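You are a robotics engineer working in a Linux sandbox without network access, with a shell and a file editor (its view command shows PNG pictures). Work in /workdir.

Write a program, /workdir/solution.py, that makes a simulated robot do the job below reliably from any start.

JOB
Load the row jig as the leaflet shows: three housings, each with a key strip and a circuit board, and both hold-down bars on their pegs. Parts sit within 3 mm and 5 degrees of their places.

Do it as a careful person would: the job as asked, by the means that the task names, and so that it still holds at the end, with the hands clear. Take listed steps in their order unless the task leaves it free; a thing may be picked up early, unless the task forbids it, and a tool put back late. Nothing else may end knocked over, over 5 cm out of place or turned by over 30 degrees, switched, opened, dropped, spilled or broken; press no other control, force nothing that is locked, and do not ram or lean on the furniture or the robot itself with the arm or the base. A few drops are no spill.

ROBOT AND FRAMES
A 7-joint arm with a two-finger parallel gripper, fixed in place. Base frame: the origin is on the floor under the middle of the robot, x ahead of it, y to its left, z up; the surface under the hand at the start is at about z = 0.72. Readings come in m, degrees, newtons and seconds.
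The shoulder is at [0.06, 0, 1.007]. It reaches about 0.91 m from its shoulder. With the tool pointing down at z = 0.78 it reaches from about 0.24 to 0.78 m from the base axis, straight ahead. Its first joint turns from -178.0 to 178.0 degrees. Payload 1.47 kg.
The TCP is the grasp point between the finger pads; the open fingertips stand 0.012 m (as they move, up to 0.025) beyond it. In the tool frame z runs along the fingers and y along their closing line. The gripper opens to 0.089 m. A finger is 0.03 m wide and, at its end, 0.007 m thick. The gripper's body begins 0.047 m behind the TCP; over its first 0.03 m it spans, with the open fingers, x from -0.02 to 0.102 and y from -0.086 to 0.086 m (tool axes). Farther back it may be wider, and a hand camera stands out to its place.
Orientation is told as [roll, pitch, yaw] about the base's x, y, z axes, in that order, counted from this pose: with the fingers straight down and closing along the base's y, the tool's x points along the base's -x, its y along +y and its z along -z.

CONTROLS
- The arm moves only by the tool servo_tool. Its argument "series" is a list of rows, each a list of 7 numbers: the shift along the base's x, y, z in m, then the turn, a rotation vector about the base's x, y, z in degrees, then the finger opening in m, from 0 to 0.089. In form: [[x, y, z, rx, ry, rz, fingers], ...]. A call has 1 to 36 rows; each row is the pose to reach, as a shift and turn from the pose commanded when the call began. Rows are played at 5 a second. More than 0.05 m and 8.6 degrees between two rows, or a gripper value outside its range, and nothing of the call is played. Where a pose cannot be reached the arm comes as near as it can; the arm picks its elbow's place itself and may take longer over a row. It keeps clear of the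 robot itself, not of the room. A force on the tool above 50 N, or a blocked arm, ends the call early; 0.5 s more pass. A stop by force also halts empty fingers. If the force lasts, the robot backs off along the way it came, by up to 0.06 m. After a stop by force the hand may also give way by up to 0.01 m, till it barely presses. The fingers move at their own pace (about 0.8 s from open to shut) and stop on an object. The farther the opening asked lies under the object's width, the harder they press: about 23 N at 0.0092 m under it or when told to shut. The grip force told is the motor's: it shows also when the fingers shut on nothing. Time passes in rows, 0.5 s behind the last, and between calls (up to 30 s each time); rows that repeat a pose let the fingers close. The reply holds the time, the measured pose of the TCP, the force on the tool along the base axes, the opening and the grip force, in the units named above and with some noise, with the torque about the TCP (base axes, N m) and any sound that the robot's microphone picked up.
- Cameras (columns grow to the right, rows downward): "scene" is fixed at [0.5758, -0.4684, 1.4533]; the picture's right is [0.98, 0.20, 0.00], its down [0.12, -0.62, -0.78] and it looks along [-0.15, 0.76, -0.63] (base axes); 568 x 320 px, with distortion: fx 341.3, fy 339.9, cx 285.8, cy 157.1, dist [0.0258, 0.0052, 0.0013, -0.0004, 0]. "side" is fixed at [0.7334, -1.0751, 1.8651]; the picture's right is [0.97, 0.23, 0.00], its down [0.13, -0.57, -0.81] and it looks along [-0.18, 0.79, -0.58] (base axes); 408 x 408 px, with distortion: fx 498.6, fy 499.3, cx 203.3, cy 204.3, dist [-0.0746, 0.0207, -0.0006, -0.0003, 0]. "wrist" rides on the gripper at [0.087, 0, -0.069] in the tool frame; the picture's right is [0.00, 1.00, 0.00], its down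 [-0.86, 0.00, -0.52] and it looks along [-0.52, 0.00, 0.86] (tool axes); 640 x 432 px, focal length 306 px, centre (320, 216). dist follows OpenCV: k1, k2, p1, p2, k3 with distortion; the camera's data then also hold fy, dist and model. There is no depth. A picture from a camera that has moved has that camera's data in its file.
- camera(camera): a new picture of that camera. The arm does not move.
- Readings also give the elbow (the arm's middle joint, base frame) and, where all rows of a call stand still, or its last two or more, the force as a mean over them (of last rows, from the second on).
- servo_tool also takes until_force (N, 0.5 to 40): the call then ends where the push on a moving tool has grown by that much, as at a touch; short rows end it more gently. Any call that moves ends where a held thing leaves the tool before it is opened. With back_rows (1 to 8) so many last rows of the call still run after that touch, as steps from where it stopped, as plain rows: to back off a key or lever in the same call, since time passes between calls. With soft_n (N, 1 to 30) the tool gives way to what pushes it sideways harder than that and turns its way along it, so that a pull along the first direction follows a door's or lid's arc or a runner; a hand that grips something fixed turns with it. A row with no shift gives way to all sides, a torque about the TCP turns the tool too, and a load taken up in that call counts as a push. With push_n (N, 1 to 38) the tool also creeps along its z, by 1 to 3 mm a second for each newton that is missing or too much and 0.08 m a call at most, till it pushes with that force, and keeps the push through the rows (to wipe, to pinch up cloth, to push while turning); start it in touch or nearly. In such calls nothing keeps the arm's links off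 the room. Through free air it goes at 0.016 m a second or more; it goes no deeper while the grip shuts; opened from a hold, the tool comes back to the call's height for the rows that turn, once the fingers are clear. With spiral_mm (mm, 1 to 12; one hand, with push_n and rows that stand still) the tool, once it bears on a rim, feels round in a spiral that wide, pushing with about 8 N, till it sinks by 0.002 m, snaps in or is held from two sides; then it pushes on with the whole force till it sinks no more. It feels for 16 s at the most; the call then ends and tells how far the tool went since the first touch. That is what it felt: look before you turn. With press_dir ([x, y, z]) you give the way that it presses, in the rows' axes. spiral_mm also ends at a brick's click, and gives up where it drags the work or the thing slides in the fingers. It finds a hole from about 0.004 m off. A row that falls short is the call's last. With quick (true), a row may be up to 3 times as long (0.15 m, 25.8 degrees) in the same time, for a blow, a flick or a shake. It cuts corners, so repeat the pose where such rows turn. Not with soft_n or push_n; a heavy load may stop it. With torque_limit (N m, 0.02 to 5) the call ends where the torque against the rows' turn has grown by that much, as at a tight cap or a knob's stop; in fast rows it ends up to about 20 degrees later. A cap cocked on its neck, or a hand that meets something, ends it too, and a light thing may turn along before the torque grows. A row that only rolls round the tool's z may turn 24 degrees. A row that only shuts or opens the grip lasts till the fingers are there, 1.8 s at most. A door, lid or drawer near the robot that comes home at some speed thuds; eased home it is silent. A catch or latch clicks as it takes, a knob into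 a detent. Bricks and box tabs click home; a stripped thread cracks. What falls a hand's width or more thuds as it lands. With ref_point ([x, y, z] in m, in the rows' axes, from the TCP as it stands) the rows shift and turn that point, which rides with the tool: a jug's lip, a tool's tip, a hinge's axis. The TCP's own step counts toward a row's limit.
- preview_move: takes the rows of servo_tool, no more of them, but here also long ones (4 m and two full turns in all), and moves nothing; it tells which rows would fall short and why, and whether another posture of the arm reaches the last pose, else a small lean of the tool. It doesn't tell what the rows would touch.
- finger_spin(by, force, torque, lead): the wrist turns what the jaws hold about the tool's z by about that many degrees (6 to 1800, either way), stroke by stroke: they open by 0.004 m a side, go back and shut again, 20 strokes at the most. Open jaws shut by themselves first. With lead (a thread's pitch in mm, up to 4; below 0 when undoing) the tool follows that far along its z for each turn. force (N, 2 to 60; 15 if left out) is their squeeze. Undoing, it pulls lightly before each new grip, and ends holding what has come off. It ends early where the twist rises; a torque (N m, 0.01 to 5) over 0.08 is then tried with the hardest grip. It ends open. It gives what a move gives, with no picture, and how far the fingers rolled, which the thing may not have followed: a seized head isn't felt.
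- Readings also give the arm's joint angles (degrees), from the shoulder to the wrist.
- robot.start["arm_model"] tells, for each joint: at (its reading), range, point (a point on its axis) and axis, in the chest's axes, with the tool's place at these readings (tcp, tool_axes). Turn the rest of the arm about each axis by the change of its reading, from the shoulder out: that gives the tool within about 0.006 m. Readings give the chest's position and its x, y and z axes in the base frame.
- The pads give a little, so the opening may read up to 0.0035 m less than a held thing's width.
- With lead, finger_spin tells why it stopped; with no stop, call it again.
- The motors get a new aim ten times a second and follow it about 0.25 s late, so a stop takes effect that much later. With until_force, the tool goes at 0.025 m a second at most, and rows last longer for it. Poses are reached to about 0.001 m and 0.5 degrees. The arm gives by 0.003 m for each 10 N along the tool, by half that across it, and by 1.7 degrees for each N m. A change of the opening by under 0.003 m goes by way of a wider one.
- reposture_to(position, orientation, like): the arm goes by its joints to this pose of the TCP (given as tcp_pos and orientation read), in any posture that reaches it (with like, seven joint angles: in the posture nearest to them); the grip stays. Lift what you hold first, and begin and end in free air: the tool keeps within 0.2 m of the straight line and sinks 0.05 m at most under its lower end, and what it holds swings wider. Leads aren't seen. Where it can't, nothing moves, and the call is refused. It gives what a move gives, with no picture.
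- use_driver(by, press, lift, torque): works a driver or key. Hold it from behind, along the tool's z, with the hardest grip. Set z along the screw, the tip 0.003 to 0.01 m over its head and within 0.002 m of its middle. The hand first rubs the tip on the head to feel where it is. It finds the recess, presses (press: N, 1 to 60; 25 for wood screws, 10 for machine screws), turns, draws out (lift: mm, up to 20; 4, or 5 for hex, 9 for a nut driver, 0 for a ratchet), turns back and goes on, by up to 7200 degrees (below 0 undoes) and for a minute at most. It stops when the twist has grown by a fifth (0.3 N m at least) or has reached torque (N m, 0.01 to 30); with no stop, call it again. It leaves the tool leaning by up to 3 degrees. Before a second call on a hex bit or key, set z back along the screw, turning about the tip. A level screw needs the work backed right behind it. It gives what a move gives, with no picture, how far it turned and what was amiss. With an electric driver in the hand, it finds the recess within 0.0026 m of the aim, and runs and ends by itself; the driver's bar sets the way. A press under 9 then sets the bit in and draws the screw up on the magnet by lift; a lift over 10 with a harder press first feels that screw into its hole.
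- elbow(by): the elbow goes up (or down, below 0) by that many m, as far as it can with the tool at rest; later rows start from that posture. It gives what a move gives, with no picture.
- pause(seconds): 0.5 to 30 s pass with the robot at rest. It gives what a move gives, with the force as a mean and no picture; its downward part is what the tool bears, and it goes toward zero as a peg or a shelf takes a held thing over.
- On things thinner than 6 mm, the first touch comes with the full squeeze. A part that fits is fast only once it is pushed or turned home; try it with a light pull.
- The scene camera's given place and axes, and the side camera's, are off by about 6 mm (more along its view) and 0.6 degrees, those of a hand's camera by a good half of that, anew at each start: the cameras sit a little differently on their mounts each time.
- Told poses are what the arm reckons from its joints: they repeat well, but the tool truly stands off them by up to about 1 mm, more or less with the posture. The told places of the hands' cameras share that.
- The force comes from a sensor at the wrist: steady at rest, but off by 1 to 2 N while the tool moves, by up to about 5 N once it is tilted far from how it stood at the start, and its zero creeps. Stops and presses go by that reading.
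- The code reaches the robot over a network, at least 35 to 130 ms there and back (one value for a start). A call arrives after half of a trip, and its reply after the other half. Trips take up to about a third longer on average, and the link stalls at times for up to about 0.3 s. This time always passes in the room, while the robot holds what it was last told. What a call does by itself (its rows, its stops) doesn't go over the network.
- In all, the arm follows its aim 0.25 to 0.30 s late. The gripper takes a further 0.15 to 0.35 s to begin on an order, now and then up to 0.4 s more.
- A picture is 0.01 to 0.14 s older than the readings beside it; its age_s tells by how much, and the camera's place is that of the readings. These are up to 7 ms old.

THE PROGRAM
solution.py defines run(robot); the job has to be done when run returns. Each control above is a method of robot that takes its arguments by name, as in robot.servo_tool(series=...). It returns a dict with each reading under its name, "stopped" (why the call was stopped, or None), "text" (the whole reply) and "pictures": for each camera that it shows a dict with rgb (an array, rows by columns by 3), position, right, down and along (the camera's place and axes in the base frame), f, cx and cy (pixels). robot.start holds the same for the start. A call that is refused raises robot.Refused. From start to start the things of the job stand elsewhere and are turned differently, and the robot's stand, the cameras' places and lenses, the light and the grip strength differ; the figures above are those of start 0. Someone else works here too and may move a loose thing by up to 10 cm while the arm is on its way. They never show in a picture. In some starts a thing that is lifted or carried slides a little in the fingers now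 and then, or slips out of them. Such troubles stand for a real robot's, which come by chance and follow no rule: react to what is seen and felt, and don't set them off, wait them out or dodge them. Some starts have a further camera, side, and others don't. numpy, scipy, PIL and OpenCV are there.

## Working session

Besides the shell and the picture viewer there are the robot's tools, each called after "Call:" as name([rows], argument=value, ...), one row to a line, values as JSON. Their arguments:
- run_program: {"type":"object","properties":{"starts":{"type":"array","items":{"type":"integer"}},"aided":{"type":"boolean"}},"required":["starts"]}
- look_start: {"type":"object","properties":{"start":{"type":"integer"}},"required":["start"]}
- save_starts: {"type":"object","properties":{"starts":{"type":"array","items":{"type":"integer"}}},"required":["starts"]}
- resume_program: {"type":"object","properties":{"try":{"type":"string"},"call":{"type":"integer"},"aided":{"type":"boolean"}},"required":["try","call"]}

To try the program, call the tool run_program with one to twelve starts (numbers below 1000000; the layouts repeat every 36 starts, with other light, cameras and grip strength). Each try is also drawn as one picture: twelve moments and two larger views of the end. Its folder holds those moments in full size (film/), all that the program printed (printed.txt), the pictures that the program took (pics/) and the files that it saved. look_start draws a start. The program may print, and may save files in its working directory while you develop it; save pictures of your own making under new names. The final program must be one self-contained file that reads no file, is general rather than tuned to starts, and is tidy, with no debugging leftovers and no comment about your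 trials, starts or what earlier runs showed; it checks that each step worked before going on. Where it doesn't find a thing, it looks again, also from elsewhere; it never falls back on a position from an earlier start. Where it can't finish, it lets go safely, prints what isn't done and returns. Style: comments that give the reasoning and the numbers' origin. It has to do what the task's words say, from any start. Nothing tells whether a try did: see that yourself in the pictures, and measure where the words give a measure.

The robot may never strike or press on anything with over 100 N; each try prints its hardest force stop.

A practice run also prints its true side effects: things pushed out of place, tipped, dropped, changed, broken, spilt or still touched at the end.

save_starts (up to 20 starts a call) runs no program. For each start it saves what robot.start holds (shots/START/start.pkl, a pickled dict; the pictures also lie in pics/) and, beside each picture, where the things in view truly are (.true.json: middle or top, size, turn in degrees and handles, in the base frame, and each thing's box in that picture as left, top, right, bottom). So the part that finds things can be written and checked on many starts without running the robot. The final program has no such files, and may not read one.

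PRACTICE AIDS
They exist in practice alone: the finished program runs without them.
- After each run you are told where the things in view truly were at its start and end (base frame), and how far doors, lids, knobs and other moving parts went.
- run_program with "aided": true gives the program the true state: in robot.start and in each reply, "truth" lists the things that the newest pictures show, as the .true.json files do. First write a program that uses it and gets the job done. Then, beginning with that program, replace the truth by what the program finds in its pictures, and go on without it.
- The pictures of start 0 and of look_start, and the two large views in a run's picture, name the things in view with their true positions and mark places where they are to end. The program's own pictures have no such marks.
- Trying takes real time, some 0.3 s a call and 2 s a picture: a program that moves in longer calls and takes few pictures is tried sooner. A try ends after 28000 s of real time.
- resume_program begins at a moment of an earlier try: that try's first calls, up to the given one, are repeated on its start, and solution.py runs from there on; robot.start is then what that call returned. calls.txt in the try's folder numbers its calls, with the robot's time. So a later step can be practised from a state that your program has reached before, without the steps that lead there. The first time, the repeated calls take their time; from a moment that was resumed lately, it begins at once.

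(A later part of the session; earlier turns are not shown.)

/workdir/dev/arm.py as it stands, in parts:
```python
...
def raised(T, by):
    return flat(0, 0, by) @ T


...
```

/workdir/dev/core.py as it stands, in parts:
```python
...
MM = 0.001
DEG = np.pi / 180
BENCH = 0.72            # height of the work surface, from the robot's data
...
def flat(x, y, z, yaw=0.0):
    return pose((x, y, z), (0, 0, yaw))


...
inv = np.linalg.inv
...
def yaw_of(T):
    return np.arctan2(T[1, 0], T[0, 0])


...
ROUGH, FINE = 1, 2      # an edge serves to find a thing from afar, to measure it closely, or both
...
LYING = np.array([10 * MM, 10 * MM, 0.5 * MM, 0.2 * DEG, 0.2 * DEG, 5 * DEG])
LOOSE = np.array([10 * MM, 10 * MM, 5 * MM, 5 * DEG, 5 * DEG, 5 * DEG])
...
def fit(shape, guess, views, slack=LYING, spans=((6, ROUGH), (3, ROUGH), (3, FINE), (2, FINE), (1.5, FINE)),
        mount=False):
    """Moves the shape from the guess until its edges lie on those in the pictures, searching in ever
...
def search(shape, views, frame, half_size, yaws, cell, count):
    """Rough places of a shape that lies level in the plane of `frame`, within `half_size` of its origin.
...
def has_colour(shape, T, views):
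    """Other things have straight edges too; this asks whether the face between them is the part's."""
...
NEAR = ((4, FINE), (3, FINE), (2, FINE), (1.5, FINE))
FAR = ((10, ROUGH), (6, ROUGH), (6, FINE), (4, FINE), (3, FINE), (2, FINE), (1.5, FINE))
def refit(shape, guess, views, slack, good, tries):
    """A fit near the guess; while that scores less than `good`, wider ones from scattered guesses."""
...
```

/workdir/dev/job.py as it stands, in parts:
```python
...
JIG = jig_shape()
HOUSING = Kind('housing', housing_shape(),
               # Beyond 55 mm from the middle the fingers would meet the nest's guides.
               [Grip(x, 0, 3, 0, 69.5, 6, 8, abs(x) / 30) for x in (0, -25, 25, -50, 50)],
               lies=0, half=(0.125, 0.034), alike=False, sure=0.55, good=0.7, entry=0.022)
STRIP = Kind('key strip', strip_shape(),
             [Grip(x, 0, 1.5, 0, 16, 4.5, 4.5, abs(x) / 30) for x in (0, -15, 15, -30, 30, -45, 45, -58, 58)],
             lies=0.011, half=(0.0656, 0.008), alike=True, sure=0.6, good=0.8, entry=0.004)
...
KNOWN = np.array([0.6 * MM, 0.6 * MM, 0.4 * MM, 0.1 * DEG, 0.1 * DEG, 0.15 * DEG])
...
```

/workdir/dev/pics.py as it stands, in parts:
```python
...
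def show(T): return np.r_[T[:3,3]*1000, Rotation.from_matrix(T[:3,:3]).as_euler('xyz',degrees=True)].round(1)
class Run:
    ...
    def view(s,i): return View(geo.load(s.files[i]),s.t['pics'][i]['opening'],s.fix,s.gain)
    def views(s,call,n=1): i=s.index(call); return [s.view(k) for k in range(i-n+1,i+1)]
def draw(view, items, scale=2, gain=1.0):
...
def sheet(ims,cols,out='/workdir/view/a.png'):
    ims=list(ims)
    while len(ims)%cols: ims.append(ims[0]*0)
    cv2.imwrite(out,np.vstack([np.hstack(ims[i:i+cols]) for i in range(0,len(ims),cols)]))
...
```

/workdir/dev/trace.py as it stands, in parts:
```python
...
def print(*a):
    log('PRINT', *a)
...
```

```bash
cd /workdir/runs; grep -v -E "elbow|watch True" 029_start52/log.txt | cut -c1-200 | head -150
```

```text
[8] jig True 318.9 361.8 720.2 -0.0 -0.0 -44.5 fix 1.2 1.4 -2.0 0.2 -0.1 -0.2 [1.28 1.29 1.39] cpu 0.7
[8] sweep False
[20]   scan housing cpu 7.6 ['(-333.3 119.9 1.2 0.7 0.5 3.5)', '(-322.9 -114.7 0.3 -0.1 0.4 9.9)']
[20]   scan key strip cpu 3.6 []
[20]   scan circuit board cpu 3.6 ['(261.0 37.5 16.3 1.7 0.4 -0.7)', '(261.3 -43.2 16.3 0.2 -0.4 0.9)', '(261.4 -121.1 15.9 0.5 -1.1 -0.7)']
[20]   scan hold-down bar cpu 1.8 ['(372.9 -8.0 -1.4 1.3 -0.0 89.4)', '(492.9 -30.4 0.1 -0.2 0.0 117.4)']
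[20] FILL front housing t 35.4
[20]   grip (-322.9 -114.7 0.3 -0.1 0.4 9.9) (0, 0, 3, 0, 69.5) 0.0 0.0 21.6 0.0 -0.0 -0.0 short 0.0 stretch 0.667
[23]       fit 0.80 seen 0.89 (-324.1 -111.8 0.2 -0.1 0.3 10.1) d -0.7 3.0 -0.1 0.1 -0.1 0.1
[39]   put True -0.9 0.1 -0.5 -0.0 -0.1 0.2
[42] FILL front housing t 84.6
[42]   recheck housing (-0.0 -88.0 10.2 0.0 0.0 0.0)
[50]       fit 0.80 seen 2.70 (0.2 -87.8 9.5 0.2 0.0 0.3) d 0.2 0.2 -0.7 0.2 0.0 0.3
[50]   inspect  
[50] DONE front housing 0.2 0.2 -0.7 0.2 0.0 0.3
[50] FILL middle housing t 93.0
[50]   grip (-333.3 119.9 1.2 0.7 0.5 3.5) (0, 0, 3, 0, 69.5) 0.0 0.0 21.6 0.0 -0.0 -0.0 short 0.0 stretch 0.939
[52]       fit 0.81 seen 0.89 (-333.0 121.9 0.9 0.7 0.4 3.6) d 0.4 2.0 -0.4 -0.0 -0.1 0.1
[60]     STOP stopped in row 11: the force on the tool changed by as much as was ask F [0.1, -1.0, -1.1] g 0.0692 J [75.6, 19.0, -19.8, 134.7, 13.8, 27.0, -91.3]
[61]   put True -0.6 0.3 -0.5 0.1 -0.2 0.2
[64] FILL middle housing t 115.5
[64]   recheck housing (-0.0 0.0 10.2 0.0 0.0 0.0)
[72]       fit 0.81 seen 2.70 (-0.5 0.3 9.8 0.4 0.1 0.2) d -0.5 0.3 -0.4 0.4 0.1 0.2
[72]   inspect  
[72] DONE middle housing -0.5 0.3 -0.4 0.4 0.1 0.2
[72] FILL back housing t 123.5
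[72] sweep True
[101]   scan housing cpu 36.5 ['(-303.0 13.8 0.3 0.4 0.3 -0.5)']
[101]   grip (-303.0 13.8 0.3 0.4 0.3 -0.5) (0, 0, 3, 0, 69.5) 0.0 0.0 21.6 0.0 -0.0 -0.0 short 0.0 stretch 0.784
[104]       fit 0.77 seen 0.89 (-302.8 16.5 -0.1 0.4 0.3 -0.7) d 0.2 2.7 -0.4 -0.0 -0.0 -0.2
[125]   put True 0.7 0.2 -0.7 0.0 -0.3 0.1
[128] FILL back housing t 227.7
[128]   recheck housing (-0.0 88.0 10.2 0.0 0.0 0.0)
[135]       fit 0.75 seen 2.69 (-0.4 88.1 9.6 0.7 0.2 0.1) d -0.4 0.1 -0.6 0.7 0.2 0.1
[135]   inspect  
[135] DONE back housing -0.4 0.1 -0.6 0.7 0.2 0.1
[141]   inspect ho-88.3:0.78/2.6 ho-0.6:0.76/2.9 ho88.1:0.78/2.3 
[141] FILL front key strip t 241.0
[141] sweep True
[166]   scan key strip cpu 27.9 ['(260.2 91.8 10.4 0.9 0.0 0.6)']
[166]   grip (260.2 91.8 10.4 0.9 0.0 0.6) (0, 0, 1.5, 0, 16) 0.0 0.0 26.5 0.0 -0.0 180.0 short 0.0 stretch 0.747
[168]       fit 0.94 seen 1.00 (260.3 92.8 10.7 0.9 0.1 0.7) d 0.2 1.0 0.3 0.0 0.0 0.1
[220]   put True 0.1 0.7 15.5 -0.0 -0.1 -0.5
[223] FILL front key strip t 367.1
[223]   recheck key strip (-0.3 -67.1 13.7 0.0 0.0 0.4)
[230]       fit 0.91 seen 3.00 (-0.2 -66.4 12.9 0.5 -0.1 0.0) d 0.1 0.7 -0.8 0.5 -0.1 -0.4
[230]   inspect ho-87.1:0.74/2.6 
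[230] DONE front key strip 0.3 -0.5 -0.8 0.5 -0.1 0.0
[230] FILL middle key strip t 374.0
[230] sweep True
[254]   scan key strip cpu 24.6 ['(263.6 161.4 11.3 -1.2 -0.3 -179.3)', '(261.5 128.1 10.5 1.3 0.4 -0.2)']
[254]   grip (261.5 128.1 10.5 1.3 0.4 -0.2) (0, 0, 1.5, 0, 16) 0.0 0.0 26.5 0.0 -0.0 180.0 short 0.0 stretch 0.799
[256]       fit 0.90 seen 1.00 (261.9 126.5 10.6 1.3 0.4 -0.4) d 0.4 -1.6 0.1 0.0 -0.0 -0.1
[270]   put True -0.2 0.2 17.3 0.0 -0.1 -0.1
[273] FILL middle key strip t 455.9
[273]   recheck key strip (-0.7 20.6 13.7 0.0 0.0 0.1)
[281]       fit 0.83 seen 3.00 (-0.9 20.3 12.9 1.3 -0.2 -0.1) d -0.2 -0.2 -0.8 1.3 -0.2 -0.2
[281]   inspect ho-1.0:0.74/2.6 
[281] DONE middle key strip -0.5 0.1 -0.8 1.3 -0.2 -0.0
[281] FILL back key strip t 464.1
[281]   grip (263.6 161.4 11.3 1.2 0.3 0.7) (0, 0, 1.5, 0, 16) 0.0 0.0 26.5 0.0 -0.0 -0.0 short 0.0 stretch 0.848
[283]       fit 0.92 seen 1.00 (265.3 158.7 11.0 1.2 0.3 0.4) d 1.7 -2.7 -0.2 0.0 -0.0 -0.2
[300]   put True 1.2 0.2 16.3 -0.1 -0.2 -0.1
[303] FILL back key strip t 493.6
[303]   recheck key strip (-0.7 109.3 13.7 0.0 0.0 0.2)
[310]       fit 0.87 seen 3.00 (-0.8 109.4 13.0 -0.1 0.0 0.0) d -0.1 0.1 -0.7 -0.1 0.0 -0.2
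[310]   inspect ho88.2:0.77/2.7 
[310] DONE back key strip -0.2 0.0 -0.7 -0.1 0.0 -0.1
[316]   inspect ho-88.0:0.67/2.6 ho-0.6:0.73/2.9 ho88.3:0.74/2.3 st-66.9:0.84/2.8 st20.6:0.82/3.0 st109.8:0.89/2.5 
[316] FILL front circuit board t 507.0
[316]   grip (261.4 -121.1 15.9 0.5 -1.1 -0.7) (0, 0, -7, 0, 59) 0.0 0.0 14.0 0.0 -0.0 180.0 short 0.0 stretch 0.449
[318]       fit 0.73 seen 1.00 (260.8 -119.9 16.1 0.5 -1.0 -1.1) d -0.5 1.2 0.2 -0.0 0.0 -0.4
[342]   put True -0.8 0.6 11.9 0.2 0.3 0.1
[345] FILL front circuit board t 545.3
[345]   recheck circuit board (-0.8 -86.6 26.2 0.0 0.0 -0.1)
[355]       fit 0.77 seen 3.00 (-0.9 -86.6 26.1 0.1 0.3 0.0) d -0.0 0.0 -0.1 0.1 0.3 0.2
[355]   inspect ho-86.9:0.61/1.5 
[355] DONE front circuit board -0.6 -1.1 -0.1 0.1 0.3 0.0
[355] FILL middle circuit board t 555.4
[355]   grip (261.0 37.5 16.3 1.7 0.4 -0.7) (0, 0, -7, 0, 59) 0.0 0.0 14.0 0.0 -0.0 180.0 short 0.0 stretch 0.665
[358]       fit 0.81 seen 1.00 (261.9 35.5 16.3 1.7 0.4 -0.5) d 0.9 -2.0 0.1 -0.0 -0.0 0.1
[376]   put True 0.0 -0.1 12.3 -0.1 -0.2 0.2
[379] FILL middle circuit board t 583.3
[379]   recheck circuit board (-0.7 0.8 26.2 0.0 0.0 0.0)
[389]       fit 0.66 seen 3.00 (-1.2 0.1 25.7 -0.2 0.2 0.7) d -0.5 -0.7 -0.5 -0.2 0.2 0.7
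[389]   scan circuit board cpu 3.8 ['(261.3 -43.2 16.3 0.2 -0.4 0.9)', '(-1.2 0.2 25.8 0.2 0.3 0.7)']
[389]   inspect ho-0.2:0.62/1.5 
[389] DONE middle circuit board -0.6 -1.0 -0.4 0.2 0.3 0.7
[389] FILL back circuit board t 593.1
[389]   grip (261.3 -43.2 16.3 0.2 -0.4 0.9) (0, 0, -7, 0, 59) 0.0 0.0 14.0 0.0 -0.0 180.0 short 0.0 stretch 0.560
[391]       fit 0.85 seen 1.00 (261.4 -42.3 16.6 0.2 -0.3 1.2) d 0.1 0.9 0.4 0.0 0.1 0.3
[412]   put True 0.1 0.3 12.4 -0.1 0.1 -0.0
[415] FILL back circuit board t 631.4
[415]   recheck circuit board (-0.5 89.7 26.2 0.0 0.0 0.2)
[422]       fit 0.80 seen 3.00 (-1.4 89.4 26.2 -0.4 0.3 0.7) d -0.8 -0.3 0.0 -0.4 0.3 0.5
[422]   inspect ho88.3:0.74/1.5 
[422] DONE back circuit board -0.6 -0.3 0.0 -0.4 0.3 0.5
[428]   inspect ho-87.7:0.73/1.5 ho-0.3:0.64/1.7 ho90.0:0.63/1.6 bo-87.0:0.84/2.8 bo0.2:0.80/3.0 LOST
[428] FILL back housing t 644.6
[428]   recheck housing (-1.0 90.0 9.8 3.9 0.1 0.0)
[434]       fit 0.74 seen 1.45 (-0.7 88.3 9.9 0.8 0.2 0.1) d 0.3 -1.7 0.2 -3.1 0.2 0.1
[434]   inspect  
[434] DONE back housing -0.7 0.3 -0.3 0.8 0.2 0.1
[440]   inspect ho-87.3:0.67/1.6 ho-0.4:0.64/2.2 ho88.2:0.71/1.3 bo-86.9:0.80/2.8 bo0.2:0.80/3.0 
[440] FILL back circuit board t 657.7
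[440]   recheck circuit board (-1.4 89.4 26.2 -0.4 0.3 0.7)
[446]       fit 0.71 seen 3.00 (-1.5 89.3 25.8 -0.9 0.0 0.7) d -0.1 -0.1 -0.4 -0.5 -0.3 0.0
[446]   inspect ho88.4:0.64/1.7 
[446] DONE back circuit board -0.8 -0.5 -0.4 -0.9 0.0 0.6
[452]   inspect ho-87.7:0.76/1.5 ho-0.4:0.69/1.7 ho89.5:0.64/1.8 bo-86.9:0.86/2.8 bo0.3:0.80/3.0 bo89.9:0.86/2.5 
[452] FILL left hold-down bar t 671.2
[452]   grip (372.9 -8.0 -1.4 1.3 -0.0 89.4) (0, 0, 11.5, 0, 18) 0.0 0.0 36.5 0.0 -0.0 180.0 short 0.0 stretch 0.702
[454]       fit 0.90 seen 0.74 (372.5 -9.6 -1.2 1.3 0.1 89.4) d -1.5 0.4 0.1 -0.0 0.1 -0.0
[471]     STOP stopped in row 8: the force on the tool changed by as much as was aske F [-2.4, -2.1, -1.1] g 0.018 J [79.6, 15.6, -13.8, 128.3, 6.6, 37.0, 15.2]
[472]   put True -0.3 1.1 12.3 0.2 0.2 0.2
[475] FILL left hold-down bar t 704.6
[475]   recheck hold-down bar (-93.5 -0.8 31.2 0.0 0.0 90.0)
[481]       fit 0.90 seen 2.16 (-93.7 -0.9 30.6 0.2 -0.4 90.0) d -0.1 0.2 -0.6 0.2 -0.4 0.0
[481]   inspect  
[481] DONE left hold-down bar -0.1 0.2 -0.6 0.2 -0.4 0.0
[481] FILL right hold-down bar t 710.7
[481]   grip (492.9 -30.4 0.1 -0.2 0.0 117.4) (0, 0, 11.5, 0, 18) 0.0 0.0 36.5 0.0 -0.0 180.0 short 0.0 stretch 0.789
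[483]       fit 0.93 seen 0.74 (491.7 -30.8 0.1 -0.2 0.1 117.4) d 0.2 1.2 -0.0 0.0 0.0 -0.0
[516]   put True -0.2 0.1 -0.5 0.1 0.1 -0.0
[519] FILL right hold-down bar t 759.9
[519]   recheck hold-down bar (93.5 -0.8 31.2 0.0 0.0 90.0)
[528]       fit 0.67 seen 2.18 (92.4 -0.4 29.4 -0.4 0.2 90.1) d 0.4 1.1 -1.8 -0.4 0.2 0.1
[528]   scan hold-down bar cpu 5.3 []
[528]   inspect  
[528] sweep True
[549]     swing J [174.6, 37.9, -121.6, 143.8, 43.9, 43.4, -21.3]
[564]   scan hold-down bar cpu 31.4 ['(92.9 -0.8 30.5 0.7 -0.1 90.0)']
[564] DONE right hold-down bar -0.0 0.6 -0.7 0.7 -0.1 -0.0
[571]   inspect ho-88.0:0.78/1.4 ho-0.4:0.70/1.6 ho88.4:0.70/1.5 bo-86.9:0.87/2.7 bo-0.2:0.68/3.0 bo89.4:0.64/3.0 ba-0.7:0.92/1.8 ba-0.6:0.97/1.8 
[572] PRINT The jig is loaded.
[572] end t 857.9 cpu 165
```

```bash
cd /workdir/dev; python3 pics.py 029_start52:10 029_start52:12 029_start52:16 029_start52:18 029_start52:20 029_start52:528; cat t9.py; cat ../runs/029_start52/printed.txt | head -20 | cut -c1-300
```

```text
from pics import *
P={'housing':('light',[(x,y,3) for x in range(-110,111,20) for y in (-20,0,20)]),
   'key strip':('violet',[(x,y,8.7) for x in (-45,-22,0,22,45) for y in (-2,0,2)]),
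   'circuit board':('green',[(x,y,0) for x in range(-40,41,10) for y in (-18,15,24)]),
   'hold-down bar':('red',[(s*x,0,10) for x in range(25,136,10) for s in (-1,1)])}
import collections
R=collections.defaultdict(list)
for d in sorted(glob.glob('/workdir/runs/02[78]_*')):
    r=Run(d.split('/')[-1]); st=[s for s in r.t['states'] if s['what']=='fill'][0]
    vs=r.views(st['call'],6)
    for k,T,seat,doubt in st['parts']:
        layer,pts=P[k]; pts=apply(T,np.array(pts)*MM)
        vals=np.concatenate([sample(v.layer(layer),v.project(pts[v.shows(pts)])[None])[0] for v in vs if v.shows(pts).any()])
        R[k].append(int(np.median(vals)))
    for layer in ('light','violet','green','red'):
        out=[]
        for p in ((-0.2,-0.1,0),(0,-0.146,0.01),(0.26,-0.09,0.015)):
            pts=apply(r.J,np.array([p])+np.array([(x,0,0) for x in np.linspace(-.02,.02,5)]))
            out.append(int(np.median(np.concatenate([sample(v.layer(layer),v.project(pts[v.shows(pts)])[None])[0] for v in vs if v.shows(pts).any()]))))
        R['bg '+layer].append(out)
for k,v in R.items(): print(k,v)
['[572] PRINT The jig is loaded.\n']
```

View /workdir/view/a.png

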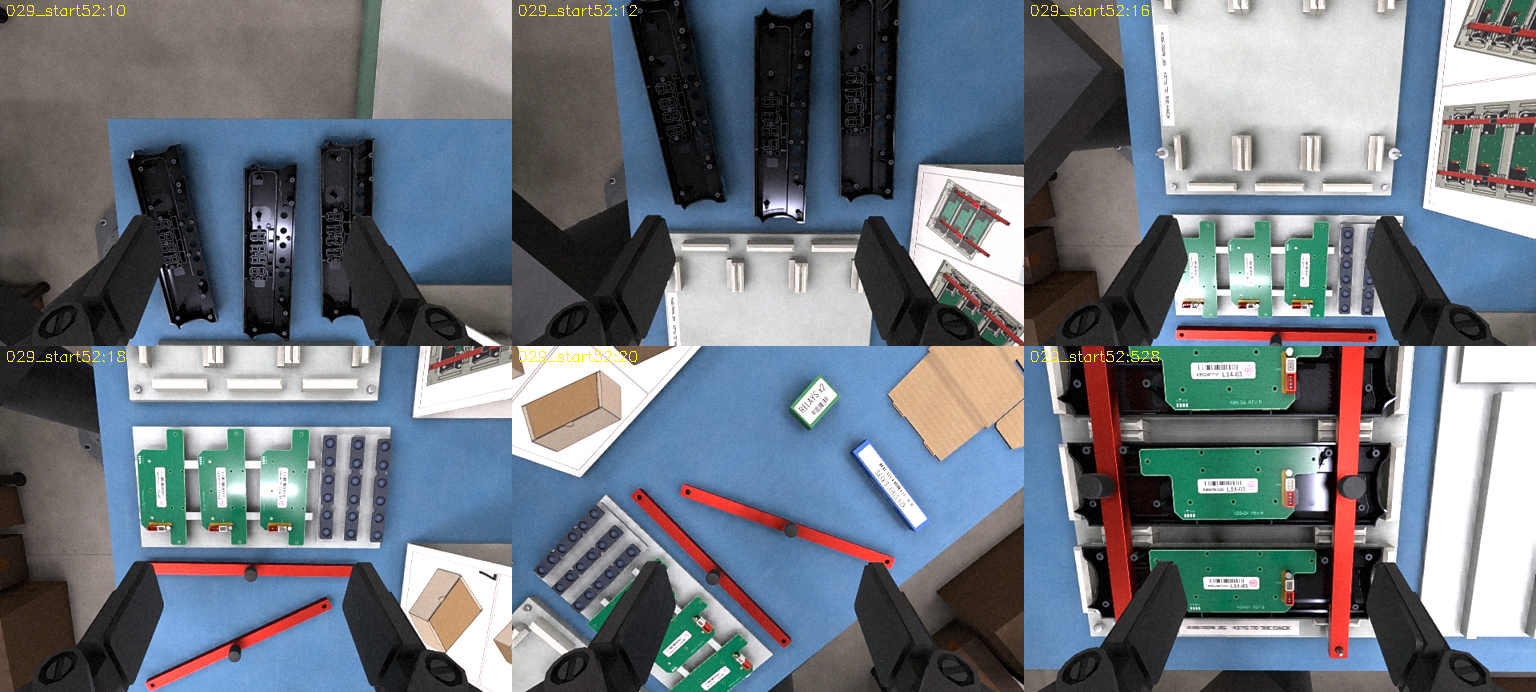

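```bash
cd /workdir/dev; cat > t10.py <<'E'
from pics import *
r=Run('029_start52'); J=r.J
vs=r.views(20,6)
def corr(v):
    s=fit(JIG,J,[v],2*KNOWN,NEAR); return s
for v in vs:
    s=corr(v); print('jig %.2f %.2f'%(s.score,s.seen),show(inv(J)@s.pose), 'cam',show(inv(J)@v.camera))
for kind,T in ((HOUSING,J@flat(-.3028,.0165,0,-.7*DEG)),(STRIP,J@flat(.2603,.0928,.0107,.7*DEG)),(STRIP,J@flat(.2619,.1265,.0106,-.4*DEG))):
    print(kind.name)
    f=refit(kind.shape,T,vs,LOOSE,.9,3); print(' all %.2f %.2f'%(f.score,f.seen),show(inv(J)@f.pose),has_colour(kind.shape,f.pose,vs))
    for v in vs:
        f=refit(kind.shape,T,[v],LYING,.9,3); print('  %.2f %.2f'%(f.score,f.seen),show(inv(J)@f.pose))
for c in (135,141,310,316,428,434,440,452,528):
    print(c)
    for v in r.views(c,3):
        s=fit(JIG,J,[v],4*KNOWN,NEAR); print('  jig %.2f %.2f'%(s.score,s.seen),show(inv(J)@s.pose), 'cam',show(inv(J)@v.camera))
E
python3 t10.py; ls ../runs/029_start52/pics | head -5; cat ../runs/029_start52/pics/$(ls ../runs/029_start52/pics | grep wrist.json | sed -n 8p)
```

```text
jig 0.96 0.06 [ 0.1 -0.   0.1  0.1  0.  -0.1] cam [-474.6    0.3  332.3  170.3    0.    90.1]
jig 0.96 0.30 [-0.4  2.  -0.3  0.  -0.1 -0. ] cam [-294.7    1.8  332.1  170.1    0.4   90.1]
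jig 0.88 0.66 [-0.7  0.3 -0.2  0.1  0.1  0. ] cam [-115.     1.8  332.9  170.2    0.4   90.1]
jig 0.96 0.60 [ 0.1 -1.   0.5  0.  -0.   0. ] cam [ 65.6   1.1 332.5 170.2   0.2  90.2]
jig 0.84 0.27 [ 0.4 -2.2  0.2  0.   0.  -0. ] cam [244.7   1.3 332.2 170.1   0.2  90.2]
jig 0.62 0.04 [ 0.2  0.  -0.1 -0.   0.  -0. ] cam [518.5  40.3 332.5 169.9  -0.  -43. ]
housing
 all 0.67 2.26 [-303.3   16.7    0.1    0.3    0.3   -0.5] True
  0.72 1.00 [-303.4   17.4    0.     0.     0.    -0.7]
  0.82 1.00 [-303.4   16.1    0.2   -0.1   -0.    -0.6]
  0.87 0.26 [-303.6   14.4    0.    -0.    -0.    -0.9]
  0.00 0.00 [-302.8   16.5    0.     0.     0.    -0.7]
  0.00 0.00 [-302.8   16.5    0.     0.     0.    -0.7]
  0.00 0.00 [-302.8   16.5    0.     0.     0.    -0.7]
key strip
 all 0.60 3.03 [260.1  91.9  10.4   0.7  -0.5   0.5] True
  0.00 0.00 [260.3  92.8  10.7   0.    0.    0.7]
  0.00 0.00 [260.3  92.8  10.7   0.    0.    0.7]
  0.00 0.00 [260.3  92.8  10.7   0.    0.    0.7]
  0.81 1.00 [260.1  93.1  10.7   0.   -0.    0.6]
  0.85 1.00 [260.1  91.7  10.7   0.   -0.    0.6]
  0.75 1.00 [260.4  89.6  10.6  -0.1  -0.1   0.7]
key strip
 all 0.58 2.54 [262.1 125.4  10.4   1.1  -0.2  -0.6] True
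  0.00 0.00 [261.9 126.5  10.6   0.    0.   -0.4]
  0.00 0.00 [261.9 126.5  10.6   0.    0.   -0.4]
  0.00 0.00 [261.9 126.5  10.6   0.    0.   -0.4]
  0.77 0.49 [262.1 126.6  10.6   0.   -0.   -0.4]
  0.86 1.00 [262.  125.3  10.7   0.   -0.   -0.5]
  0.75 1.00 [262.3 123.3  10.5  -0.   -0.   -0.5]
135
  jig 0.87 0.49 [ 0.7 -0.7 -0.3  0.1  0.  -0. ] cam [ 17.8  58.9 234.4 170.1   0.1  90.6]
  jig 0.74 0.33 [ 1.5  0.4 -0.9  0.1 -0.1  0. ] cam [-37.5 139.2 234.  170.1   0.1  90.7]
  jig 0.83 0.60 [ 0.5  0.4 -0.2  0.2  0.1 -0. ] cam [-92.3  58.8 233.9 170.2   0.1  90.7]
141
  jig 0.85 0.58 [-0.3 -0.4  0.1  0.2  0.  -0. ] cam [ 11.9 -28.9 263.8 170.4   0.3  90.7]
  jig 0.87 0.76 [ 0.5  0.1 -0.1  0.1  0.1 -0. ] cam [-42.6  51.3 263.7 170.2   0.1  90.7]
  jig 0.84 0.63 [-0.9  0.3 -0.   0.2  0.2  0. ] cam [-97.6 -29.4 263.5 170.3   0.1  90.8]
310
  jig 0.83 0.50 [ 0.7 -0.8  0.1  0.3 -0.   0.1] cam [ 16.9  61.7 234.9 170.4   0.2  90.4]
  jig 0.76 0.32 [ 1.1  0.4 -0.8  0.1 -0.1 -0. ] cam [-37.7 141.  233.8 170.3   0.2  90.4]
  jig 0.84 0.60 [ 0.6  0.3 -0.2  0.1  0.1  0. ] cam [-93.2  61.6 233.8 169.9   0.3  90.4]
316
  jig 0.86 0.57 [-0.6 -0.7  0.3  0.2  0.   0. ] cam [ 11.8 -29.6 264.3 170.   -0.   90.4]
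  jig 0.90 0.76 [ 0.3  0.3 -0.3  0.1  0.1 -0. ] cam [-42.7  50.7 262.8 170.5   0.1  90.5]
  jig 0.84 0.64 [-1.   0.3 -0.2  0.1  0.2  0. ] cam [-97.5 -27.9 263.6 170.    0.2  90.5]
428
  jig 0.83 0.62 [-0.2 -0.7 -0.1 -0.1 -0.1 -0.1] cam [ 96.7 -31.  263.8 170.3   0.1 -89.4]
  jig 0.93 0.76 [ 0.7  0.1  0.2 -0.2 -0.  -0. ] cam [ 43.1  48.8 262.6 169.8   0.2 -89.4]
  jig 0.90 0.58 [-0.2  0.   0.1 -0.   0.1 -0.1] cam [-12.6 -30.8 264.  170.2   0.2 -89.4]
434
  jig 0.85 0.60 [ 0.9 -0.1  0.3 -0.1 -0.1 -0. ] cam [ 91.3  59.9 234.6 170.2  -0.1 -89.4]
  jig 0.76 0.28 [ 1.1  0.5  0.1  0.1 -0.2 -0. ] cam [ 35.7 138.3 233.5 170.    0.3 -89.4]
  jig 0.82 0.49 [ 0.6  0.7  0.2 -0.   0.  -0. ] cam [-19.2  59.8 234.1 170.3  -0.2 -89.5]
440
  jig 0.85 0.63 [-0.2 -0.6  0.  -0.  -0.1 -0. ] cam [ 97.8 -30.5 263.8 170.    0.2 -89.4]
  jig 0.93 0.76 [ 0.6  0.   0.2 -0.1 -0.1 -0. ] cam [ 42.6  48.9 263.1 170.1   0.2 -89.4]
  jig 0.90 0.57 [-0.2  0.2  0.  -0.1  0.  -0. ] cam [-12.2 -31.2 263.3 170.    0.2 -89.4]
452
  jig 0.85 0.64 [-0.2 -0.6 -0.1 -0.1 -0.1 -0. ] cam [ 96.7 -30.3 263.7 170.1  -0.  -89.4]
  jig 0.94 0.76 [ 0.5  0.3  0.4 -0.2 -0.  -0. ] cam [ 41.6  48.5 264.1 170.3   0.3 -89.5]
  jig 0.89 0.58 [-0.3 -0.   0.  -0.1  0.1 -0. ] cam [-12.  -30.3 264.1 170.1  -0.  -89.4]
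528
  jig 0.83 0.35 [-0.7 -0.7  0.3  0.1 -0.1  0.1] cam [149.8   6.8 234.6 170.3   0.2   0.1]
  jig 0.74 0.50 [ 0.1 -0.4  0.2 -0.  -0.2 -0. ] cam [ 95.1  86.4 234.  170.2   0.3   0.1]
  jig 0.64 0.50 [-1.5  0.1  0.3  0.   0.   0.1] cam [ 40.4   6.8 234.4 170.3   0.3   0.1]
000_scene.json
000_scene.png
000_side.json
000_side.png
000_wrist.json
{"position": [0.2365, 0.4438, 1.0508], "right": [0.7014, 0.7126, -0.0049], "down": [0.7024, -0.6903, 0.1736], "along": [0.1202, -0.1252, -0.9849], "f": 305.7, "cx": 320.0, "cy": 216.0, "age_s": 0.093}
```

```bash
cd /workdir/dev; cat > t11.py <<'E'
from pics import *
for d in sorted(glob.glob('/workdir/runs/02[789]_*')):
    r=Run(d.split('/')[-1]); J=r.J
    vs=[r.view(i) for i in range(10)]
    f=fit(JIG,J,vs,LYING,((6,ROUGH),)+FAR[1:],mount=True)
    fx=inv(vs[0].told)@vs[0].camera
    print(d[-11:],'old',show(J)[[0,1,2,5]],show(r.fix),'new %.2f'%f.score,show(f.pose)[[0,1,2,5]],show(fx))
E
python3 t11.py; ls /workdir/shots | tr '\n' ' '
```

```text
/027_start3 old [389.3 360.7 719.7 -45. ] [-1.3  2.4  1.8  0.4  0.4  0. ] new 0.92 [389.4 360.6 719.7 -45. ] [-1.6  2.3  1.8  0.4  0.5  0.1]
/027_start5 old [390.  290.2 719.9 -44.9] [ 1.  -0.1  1.8 -0.2  0.  -0.2] new 0.95 [389.9 290.2 720.1 -45. ] [ 1.   0.   1.7 -0.2  0.  -0.1]
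/027_start6 old [430.3 -70.1 720.  -90.1] [ 0.2  0.2  2.7 -0.   0.1  0. ] new 0.92 [430.3 -70.2 720.  -90. ] [-0.2  0.3  2.9 -0.   0.2 -0.1]
/027_start8 old [425.2 254.7 720.2 -45. ] [ 0.1 -0.8  2.   0.1 -0.3  0.4] new 0.92 [425.3 254.6 720.5 -45. ] [ 0.  -0.7  1.8  0.1 -0.3  0.3]
/028_start0 old [423.5 396.  719.8 -45. ] [3.2 1.  1.7 0.3 0.3 0. ] new 0.91 [423.4 395.9 719.9 -44.9] [ 2.7  0.8  1.8  0.3  0.4 -0. ]
/028_start2 old [424.8 395.9 719.6 -45.1] [-1.1  0.9 -6.  -0.  -0.2  0. ] new 0.95 [424.7 395.9 719.5 -45. ] [-1.2  0.8 -5.9 -0.1 -0.2 -0.1]
028_start29 old [389.  431.4 719.8 -44.9] [-0.5 -2.1  0.6  0.3 -0.2 -0. ] new 0.94 [388.9 431.3 719.8 -45. ] [-0.5 -2.1  0.7  0.3 -0.2  0.1]
/028_start9 old [424.7 397.1 720.1 -45.1] [-3.1 -1.7  3.3 -0.3 -0.1  0.4] new 0.90 [424.7 397.1 720.1 -45. ] [-3.2 -1.7  3.4 -0.3 -0.1  0.3]
029_start46 old [354.4 396.3 719.9 -44.9] [ 0.4 -1.5  2.6  0.  -0.2  0.3] new 0.94 [354.4 396.3 719.9 -45. ] [ 0.3 -1.5  2.7  0.  -0.1  0.4]
029_start48 old [317.7 360.2 720.  -45. ] [-1.2  4.1  1.7 -0.1 -0.2  0.2] new 0.91 [317.5 360.1 720.1 -45. ] [-1.5  4.   1.7 -0.1 -0.2  0.3]
029_start49 old [354.7 325.8 720.  -45.3] [ 3.7  0.6  0.3  0.1 -0.   0.4] new 0.94 [354.9 325.7 719.8 -45. ] [3.4 0.7 0.6 0.2 0.1 0. ]
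029_start50 old [430.9  80.7 720.  -90. ] [-1.2 -0.5 -3.3 -0.1  0.   0.2] new 0.91 [430.9  80.6 720.1 -90. ] [-1.4 -0.6 -3.4 -0.1  0.1  0.2]
029_start51 old [354.5 325.6 720.3 -45. ] [-1.2  3.8 -2.5  0.4 -0.1  0.1] new 0.90 [354.6 325.6 720.5 -45. ] [-1.3  3.9 -2.7  0.4 -0.1  0.1]
029_start52 old [318.9 361.8 720.2 -44.5] [ 1.2  1.4 -2.   0.2 -0.1 -0.2] new 0.92 [318.8 361.8 720.2 -45. ] [ 1.6  1.2 -1.9  0.1 -0.2  0.3]
0 1 10 11 12 13 14 15 16 17 18 19 2 20 21 22 23 24 25 26 27 28 29 3 30 31 32 33 34 35 4 5 6 7 8 9 
```

```bash
cd /workdir/runs; for f in 02[789]*/log.txt; do grep -A8 -H "left the tool" $f | grep -E "left the|recheck|scan|fit" | sed 's/stopped in//; s/: the held.*//; s/log.txt//' | cut -c1-190; done
```

```text
027_start3/:[52]     STOP  row 12
027_start3/-[52]   recheck housing (-68.6 1.4 37.9 -0.1 -0.2 -0.2)
027_start3/-[59]       fit 0.21 seen 2.59 (-61.9 2.6 37.2 5.9 3.7 2.8) d 6.7 1.2 -0.8 6.0 3.9 3.0
027_start3/-[59]   scan housing cpu 3.7 ['(-300.6 112.5 -0.3 0.3 -0.1 -0.3)', '(-116.7 -5.4 24.7 0.9 6.6 3.1)']
027_start3/-[61]       fit 0.91 seen 0.76 (-117.0 -5.1 24.6 0.8 6.7 3.1) d -0.2 0.3 -0.1 -0.0 0.0 0.0
027_start6/:[43]     STOP  row 1
027_start6/-[51]       fit 0.34 seen 2.59 (2.0 -92.7 28.8 -18.7 -4.7 -0.0) d 1.9 -4.3 -7.8 -18.4 -4.7 0.2
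027_start6/-[51]   scan housing cpu 9.8 ['(-312.3 141.9 0.6 0.6 0.1 10.5)', '(-331.6 2.5 1.1 1.3 -0.1 -179.2)', '(0.1 -87.4 10.0 0.2 0.1 0.1)']
027_start8/:[84]     STOP  row 22
027_start8/-[84]   recheck housing (-350.3 -0.6 37.0 -0.2 0.5 61.4)
027_start8/-[91]       fit 0.13 seen 2.47 (-352.4 1.6 34.9 -3.3 0.3 61.1) d 0.9 2.9 -2.1 -3.1 -0.2 -0.3
027_start8/-[91]   scan housing cpu 2.1 ['(-342.9 1.1 -0.3 0.4 0.1 92.9)']
027_start8/-[93]       fit 0.94 seen 0.89 (-342.8 0.9 -0.0 0.4 0.1 92.8) d -0.2 -0.1 0.2 -0.0 0.0 -0.0
028_start0/:[91]     STOP  row 16
028_start0/-[91]   recheck housing (0.9 88.4 37.0 -0.2 0.1 0.1)
028_start0/-[98]       fit 0.16 seen 2.42 (-13.8 82.5 33.8 -12.6 -2.6 -0.3) d -14.8 -5.9 -3.2 -12.4 -2.7 -0.4
028_start0/-[98]   scan housing cpu 4.6 ['(-105.2 87.9 22.8 0.9 6.0 -0.9)']
028_start0/-[100]       fit 0.79 seen 0.76 (-105.6 88.2 23.2 0.9 6.1 -1.0) d -0.4 0.3 0.4 -0.0 0.1 -0.1
028_start2/:[49]     STOP  row 5
028_start2/-[49]   recheck housing (-324.2 -7.8 19.9 0.3 0.2 8.7)
028_start2/-[56]       fit 0.89 seen 2.79 (-324.6 -7.4 -0.1 0.1 0.2 8.6) d -0.2 0.3 -20.1 -0.2 -0.0 -0.0
028_start2/-[58]       fit 0.88 seen 0.89 (-324.5 -7.5 -0.1 0.2 0.1 8.6) d 0.0 -0.1 0.1 0.0 -0.1 -0.1
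028_start2/:[237]     STOP  row 8
028_start2/-[237]   recheck circuit board (138.3 1.3 49.0 -0.0 0.3 0.2)
028_start2/-[244]       fit 0.47 seen 2.98 (141.6 -5.4 31.6 -0.6 8.9 0.1) d 3.3 -6.6 -17.4 -0.6 8.6 -0.1
028_start2/-[244]   scan circuit board cpu 1.6 ['(259.7 -129.8 17.5 -0.5 0.2 1.0)', '(163.3 -5.4 28.0 -0.4 8.9 0.1)']
028_start2/-[246]       fit 0.79 seen 1.00 (163.4 -5.1 28.3 -0.4 9.0 0.1) d 0.0 0.2 0.3 0.0 0.0 -0.0
029_start46/:[321]     STOP  row 5
029_start46/-[321]   recheck circuit board (0.9 1.0 48.1 2.0 -2.1 -0.9)
029_start46/-[328]       fit 0.83 seen 3.00 (1.9 1.3 28.2 1.6 -2.1 -0.6) d 0.3 -0.4 -19.9 -0.3 0.1 0.3
029_start46/-[330]       fit 0.91 seen 0.96 (1.9 1.5 28.3 1.7 -2.0 -0.5) d -0.0 0.2 0.0 0.0 0.0 0.0
029_start49/:[133]     STOP  row 12
029_start49/-[133]   recheck key strip (172.3 -87.1 44.6 -0.2 0.4 -0.0)
029_start49/-[140]       fit 0.16 seen 2.70 (166.1 -85.8 12.6 -2.4 -1.8 -1.5) d -6.0 1.5 -32.0 -2.2 -2.1 -1.5
029_start49/-[140]   scan key strip cpu 4.2 ['(264.2 153.0 11.0 -2.2 -0.0 177.9)', '(260.6 119.5 10.7 -1.7 -0.2 176.9)', '(256.8 -41.6 18.1 2.0 -0.9 -1.1)']
029_start49/-[142]       fit 0.95 seen 1.00 (256.8 -41.1 18.0 2.0 -1.0 -1.2) d 0.0 0.5 -0.1 0.0 -0.1 -0.2
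029_start49/:[414]     STOP  row 4
029_start49/-[414]   recheck circuit board (-0.4 89.9 43.9 -0.2 -0.0 0.2)
029_start49/-[422]       fit 0.84 seen 2.98 (0.6 87.2 28.0 -3.5 -0.0 2.2) d 1.0 -2.7 -16.0 -3.3 0.0 2.0
029_start49/-[424]       fit 0.84 seen 1.00 (-0.1 87.6 27.9 -3.5 -0.0 2.3) d -0.7 0.5 -0.0 -0.0 -0.0 0.0
029_start51/:[92]     STOP  row 8
029_start51/-[92]   recheck housing (-301.2 87.4 37.6 0.4 -0.3 87.2)
029_start51/-[99]       fit 0.12 seen 2.54 (-307.6 96.7 21.6 -1.2 -1.3 85.4) d 8.9 6.7 -16.1 -1.6 -1.1 -1.8
029_start51/-[99]   scan housing cpu 2.2 ['(-303.1 198.5 -0.0 0.5 -0.1 86.8)']
029_start51/-[101]       fit 0.97 seen 0.74 (-303.1 198.6 -0.2 0.4 -0.1 86.8) d 0.1 0.0 -0.2 -0.0 0.0 -0.0
029_start51/:[107]     STOP  row 8
029_start51/-[107]   recheck housing (-304.0 49.5 37.5 1.1 -0.1 86.9)
029_start51/-[114]       fit 0.05 seen 2.44 (-304.6 48.5 28.1 -2.9 7.8 89.8) d -1.0 0.4 -9.4 -4.0 7.9 2.7
029_start51/-[114]   scan housing cpu 1.8 []
```

```bash
cd /workdir/runs; grep -B26 "put False" 029_start48/log.txt | cut -c1-200
```

```text
[209]     watch True (-1.1 108.4 43.4 0.0 0.0 0.1) slide -0.0 -0.0 -0.0 0.0 -0.0 0.0 g 0.016 J3,7 [-23.5, -93.8]
[211]     watch True (-0.1 109.0 33.1 -0.0 -0.0 0.0) slide 0.0 -0.0 -0.0 -0.0 -0.1 -0.1 g 0.016 J3,7 [-22.9, -94.2]
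[219]     watch True (-0.8 108.9 29.1 -0.7 -0.0 -0.0) slide 0.0 0.0 -0.1 -0.0 -0.0 -0.0 g 0.016 J3,7 [-22.5, -94.2]
[219]   put True -0.3 -0.4 15.4 -0.7 -0.0 -0.0
[222] FILL back key strip t 311.2
[222]   recheck key strip (-0.5 109.3 13.7 0.0 0.0 0.0)
[229]       fit 0.97 seen 3.00 (-0.9 108.7 12.8 2.3 -0.0 -0.0) d -0.3 -0.5 -0.9 2.3 -0.0 -0.0
[229]   inspect ho87.6:0.76/2.7 
[229] DONE back key strip -0.4 -0.1 -0.9 2.3 -0.0 0.0
[235]   inspect ho-88.8:0.76/2.6 ho0.4:0.76/2.9 ho88.0:0.75/2.3 st-67.9:0.97/2.6 st20.9:0.96/3.0 st109.6:0.97/2.5 
[235] FILL front circuit board t 324.8
[235]   grip (262.0 -116.5 16.3 0.6 -0.3 0.5) (0, 0, -7, 0, 59) 0.0 0.0 14.0 0.0 -0.0 180.0 short 0.0 stretch 0.452
[237]       fit 0.70 seen 1.00 (262.6 -116.2 16.3 0.6 -0.3 0.5) d 0.7 0.3 0.0 -0.0 0.0 0.0
[242]     watch True (262.8 -116.7 36.9 0.2 0.1 0.7) slide 0.5 0.1 0.5 -0.3 0.2 -0.1 g 0.0592 J3,7 [13.5, 60.2]
[244]     watch True (-0.5 -88.3 54.4 -0.4 -0.1 -0.4) slide 0.0 0.1 -0.1 -0.0 -0.1 -0.1 g 0.0592 J3,7 [34.6, 102.3]
[246]     watch True (-1.3 -88.3 47.0 0.1 0.1 0.1) slide -0.3 -0.0 -0.1 0.1 -0.1 -0.1 g 0.0592 J3,7 [34.4, 102.5]
[254]     watch True (-1.6 -88.4 46.3 0.1 0.1 0.1) slide -0.1 0.0 -0.1 -0.0 -0.0 -0.0 g 0.0592 J3,7 [34.4, 102.7]
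[257]     watch True (-1.5 -88.1 47.1 -0.3 -0.2 0.1) slide -0.0 -0.0 -0.1 0.0 0.1 0.0 g 0.0592 J3,7 [34.4, 103.3]
[259]     watch True (-0.6 -87.5 45.9 0.0 0.1 0.1) slide 0.0 0.0 -0.0 -0.0 -0.0 0.0 g 0.0592 J3,7 [34.3, 102.7]
[271]     watch True (-0.1 -87.8 38.4 -0.0 0.0 -0.1) slide -0.1 -0.0 -0.0 0.1 0.0 0.0 g 0.0592 J3,7 [33.8, 104.8]
[282]     watch True (-0.6 -87.8 46.4 -0.0 0.0 -0.0) slide 0.1 0.0 0.0 -0.0 -0.0 0.0 g 0.0592 J3,7 [34.3, 103.0]
[294]     watch True (-1.0 -87.9 37.9 -0.1 0.1 0.5) slide -0.0 -0.1 -0.0 0.0 0.0 0.1 g 0.0592 J3,7 [33.8, 104.6]
[297]     watch True (-0.9 -88.4 46.7 0.8 0.3 0.0) slide 0.1 -0.2 0.5 0.9 0.2 0.0 g 0.0592 J3,7 [34.3, 103.0]
[299]     watch True (-0.9 -88.5 46.8 -0.4 -0.2 -0.0) slide -0.0 0.0 -0.1 -0.1 -0.2 -0.0 g 0.0592 J3,7 [34.2, 103.7]
[302]     watch True (-0.8 -88.3 47.4 -0.2 0.0 -0.1) slide -0.0 0.1 -0.1 -0.2 -0.1 -0.0 g 0.0592 J3,7 [34.3, 102.8]
[304]     watch True (-0.7 -88.5 46.1 -0.4 -0.0 -0.1) slide -0.0 0.0 -0.1 -0.2 -0.1 -0.0 g 0.0592 J3,7 [34.2, 103.0]
[307]   put False -0.0 -0.2 19.5 0.0 -0.4 0.4
--
[344]     watch True (-0.8 -87.9 38.7 -0.3 0.2 0.1) slide -0.0 -0.1 -0.1 0.1 0.0 0.1 g 0.0592 J3,7 [29.8, 103.2]
[349]     watch True (-1.0 -87.7 47.2 0.1 0.2 0.1) slide 0.1 -0.1 0.2 0.4 -0.1 -0.0 g 0.0592 J3,7 [30.2, 101.7]
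[351]     watch True (-0.9 -87.7 38.6 0.1 0.3 0.1) slide 0.1 -0.0 0.1 0.0 0.1 0.1 g 0.0592 J3,7 [29.8, 103.3]
[351]   put True -0.0 -0.3 12.4 0.1 0.3 0.2
[354] FILL front circuit board t 464.3
[354]   recheck circuit board (-0.8 -87.4 26.2 0.0 0.0 -0.0)
[358]     elbow J3 41.4 -> 19.3 None
[362]       fit 0.76 seen 2.97 (-0.7 -87.9 26.1 -0.1 -0.2 -0.1) d 0.1 -0.5 -0.1 -0.1 -0.2 -0.0
[362]   inspect ho-88.4:0.64/1.5 
[362] DONE front circuit board -0.1 -0.9 -0.1 -0.1 -0.2 -0.1
[362] FILL middle circuit board t 472.5
[362]   grip (258.1 39.4 17.9 -2.9 -0.1 0.7) (0, 0, -7, 0, 59) 0.0 0.0 14.0 0.0 -0.0 180.0 short 0.0 stretch 0.690
[364]       fit 0.76 seen 1.00 (259.2 40.3 17.6 -2.9 -0.1 1.0) d 1.1 0.9 -0.2 0.0 0.0 0.3
[369]     watch True (259.6 39.8 38.2 -0.4 -0.3 0.7) slide 0.3 -0.1 0.0 2.8 -0.1 -0.1 g 0.0592 J3,7 [2.2, 71.1]
[371]     watch True (-0.1 0.7 55.0 1.0 1.1 0.5) slide 0.4 0.1 -0.5 1.1 0.9 0.2 g 0.0592 J3,7 [12.6, 101.8]
[373]     watch True (-0.2 1.1 48.7 -0.0 -0.0 0.3) slide -0.1 -0.0 -0.0 0.1 0.0 0.0 g 0.0592 J3,7 [12.0, 103.7]
[385]     watch True (-0.3 1.2 48.5 -0.0 -0.0 0.3) slide 0.0 -0.0 -0.1 0.0 -0.0 -0.0 g 0.0592 J3,7 [12.0, 103.6]
[387]     watch True (-0.3 1.2 48.5 -0.1 -0.1 0.3) slide -0.1 0.0 -0.0 -0.0 -0.1 0.0 g 0.0592 J3,7 [12.0, 103.6]
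[389]     watch True (-0.1 0.8 48.7 -0.0 -0.0 -0.2) slide 0.0 -0.0 0.0 0.1 0.0 0.0 g 0.0592 J3,7 [12.0, 104.0]
[401]     watch True (-0.1 0.5 40.5 -0.0 0.0 -0.2) slide 0.1 -0.0 0.0 -0.1 0.0 0.0 g 0.0592 J3,7 [11.7, 104.3]
[404]     watch True (-0.5 1.3 48.8 -0.0 0.0 -0.3) slide -0.1 0.1 0.0 0.1 0.0 -0.0 g 0.0592 J3,7 [12.0, 104.1]
[416]     watch True (0.0 0.7 40.7 -0.0 0.1 0.3) slide 0.1 -0.0 -0.0 -0.1 -0.0 0.0 g 0.0592 J3,7 [11.8, 103.8]
[421]     watch True (-0.3 0.9 49.1 -0.1 0.0 0.2) slide 0.1 0.0 0.1 -0.1 -0.1 -0.0 g 0.0592 J3,7 [12.0, 103.6]
[423]     watch True (-0.5 0.9 49.0 -0.0 0.0 0.2) slide -0.1 -0.0 -0.0 0.1 0.0 -0.0 g 0.0592 J3,7 [12.0, 103.6]
[426]     watch True (-0.3 0.5 48.7 0.1 0.0 0.2) slide -0.1 0.0 -0.0 0.1 0.0 0.0 g 0.0592 J3,7 [12.0, 103.5]
[428]     watch True (-0.3 0.5 48.7 0.1 0.1 0.2) slide 0.0 -0.0 -0.0 0.0 0.0 0.0 g 0.0592 J3,7 [12.0, 103.5]
[429]   put False -0.1 0.2 22.6 -0.5 0.0 -0.3
```

```bash
cd /workdir/dev; cat > t10.py <<'E'
from pics import *
r=Run('029_start51'); J=r.J
vs=r.views(142,12)
T0=J@flat(-.308,.2467,0,88*DEG)
for v in vs:
    f=refit(HOUSING.shape,T0,[v],LYING,.9,3); print('  %.2f %.2f'%(f.score,f.seen),show(inv(J)@f.pose),'cam',show(inv(J)@v.camera))
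f=refit(HOUSING.shape,T0,vs,LOOSE,.9,3); print('all  %.2f %.2f'%(f.score,f.seen),show(inv(J)@f.pose))
region=flat(*J[:2,3],BENCH,yaw_of(J))
for z in (2,14):
  for s,T in search(HOUSING.shape,vs,raised(region,z*MM),(0.64,0.26),np.arange(0,180,2)*DEG,2*MM,7): print(z,'%.2f'%s,show(inv(J)@T))
sheet([draw(v,[],0.6,1.2) for v in vs[:4]+vs[-4:]],4)
E
python3 t10.py; grep -i -A12 leaflet ../shots/15/pics/000_scene.true.json | tr -d '\n ' | cut -c1-900
```

```text
  1.00 0.08 [-308.3  246.5    0.    -0.     0.    88.2] cam [-418.2    1.5  333.7  170.5    0.    -3.2]
  0.90 0.52 [-307.5  246.2   -0.1    0.     0.    87.7] cam [-417.9  102.7  333.9  170.6    0.    -3.2]
  0.96 0.11 [-308.1  246.6   -0.    -0.    -0.    88.2] cam [-238.6    1.4  333.6  170.5    0.    -3.2]
  0.93 0.54 [-307.9  246.5    0.     0.    -0.    88. ] cam [-238.   102.9  333.6  170.5    0.    -3.2]
  0.76 0.12 [-308.8  246.7    0.    -0.    -0.    88.6] cam [-58.9   2.1 333.5 170.5   0.   -3.2]
  0.81 0.57 [-307.5  246.6    0.     0.     0.    87.9] cam [-57.5 103.6 334.2 170.3  -0.   -3.3]
  0.00 0.00 [-308.   246.7    0.     0.     0.    88. ] cam [121.4   2.6 333.1 170.3  -0.   -3.3]
  0.00 0.00 [-308.   246.7    0.     0.     0.    88. ] cam [122.  102.2 333.4 170.7   0.2  -3.2]
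  0.00 0.00 [-308.   246.7    0.     0.     0.    88. ] cam [301.9   2.5 334.3 170.5  -0.2  -3.1]
  0.00 0.00 [-308.   246.7    0.     0.     0.    88. ] cam [302.2 103.  333.6 170.3   0.1  -3.5]
  0.00 0.00 [-308.   246.7    0.     0.     0.    88. ] cam [482.3   2.7 333.5 170.3   0.1  -3.5]
  0.00 0.00 [-308.   246.7    0.     0.     0.    88. ] cam [482.2 102.6 333.6 170.6  -0.   -3.5]
all  0.88 1.93 [-307.8  246.5   -0.3    0.2    0.    87.9]
2 0.61 [ -0.  -92.    1.6   0.   -0.   -0. ]
2 0.60 [-0.  -0.   1.7  0.  -0.  -0. ]
2 0.39 [-10.  164.    1.8   0.   -0.   -0. ]
2 0.34 [482.  172.    2.1   0.   -0.   -0. ]
2 0.34 [616.  172.    2.2   0.   -0.   -0. ]
2 0.31 [146.  -92.    1.7   0.   -0.   -0. ]
2 0.31 [148.   -4.    1.8  -0.    0.  176. ]
14 0.66 [ 2.   2.  13.7  0.  -0.  -0. ]
14 0.63 [  2.  -86.   13.6   0.   -0.   -0. ]
14 0.38 [-12.  160.   13.8   0.   -0.   -0. ]
14 0.34 [482.  168.   14.1   0.   -0.   -0. ]
14 0.33 [612.  168.   14.2   0.   -0.   -0. ]
14 0.29 [146.  -86.   13.7   0.   -0.   -0. ]
14 0.28 [132.   -2.   13.8  -0.    0.  176. ]
```

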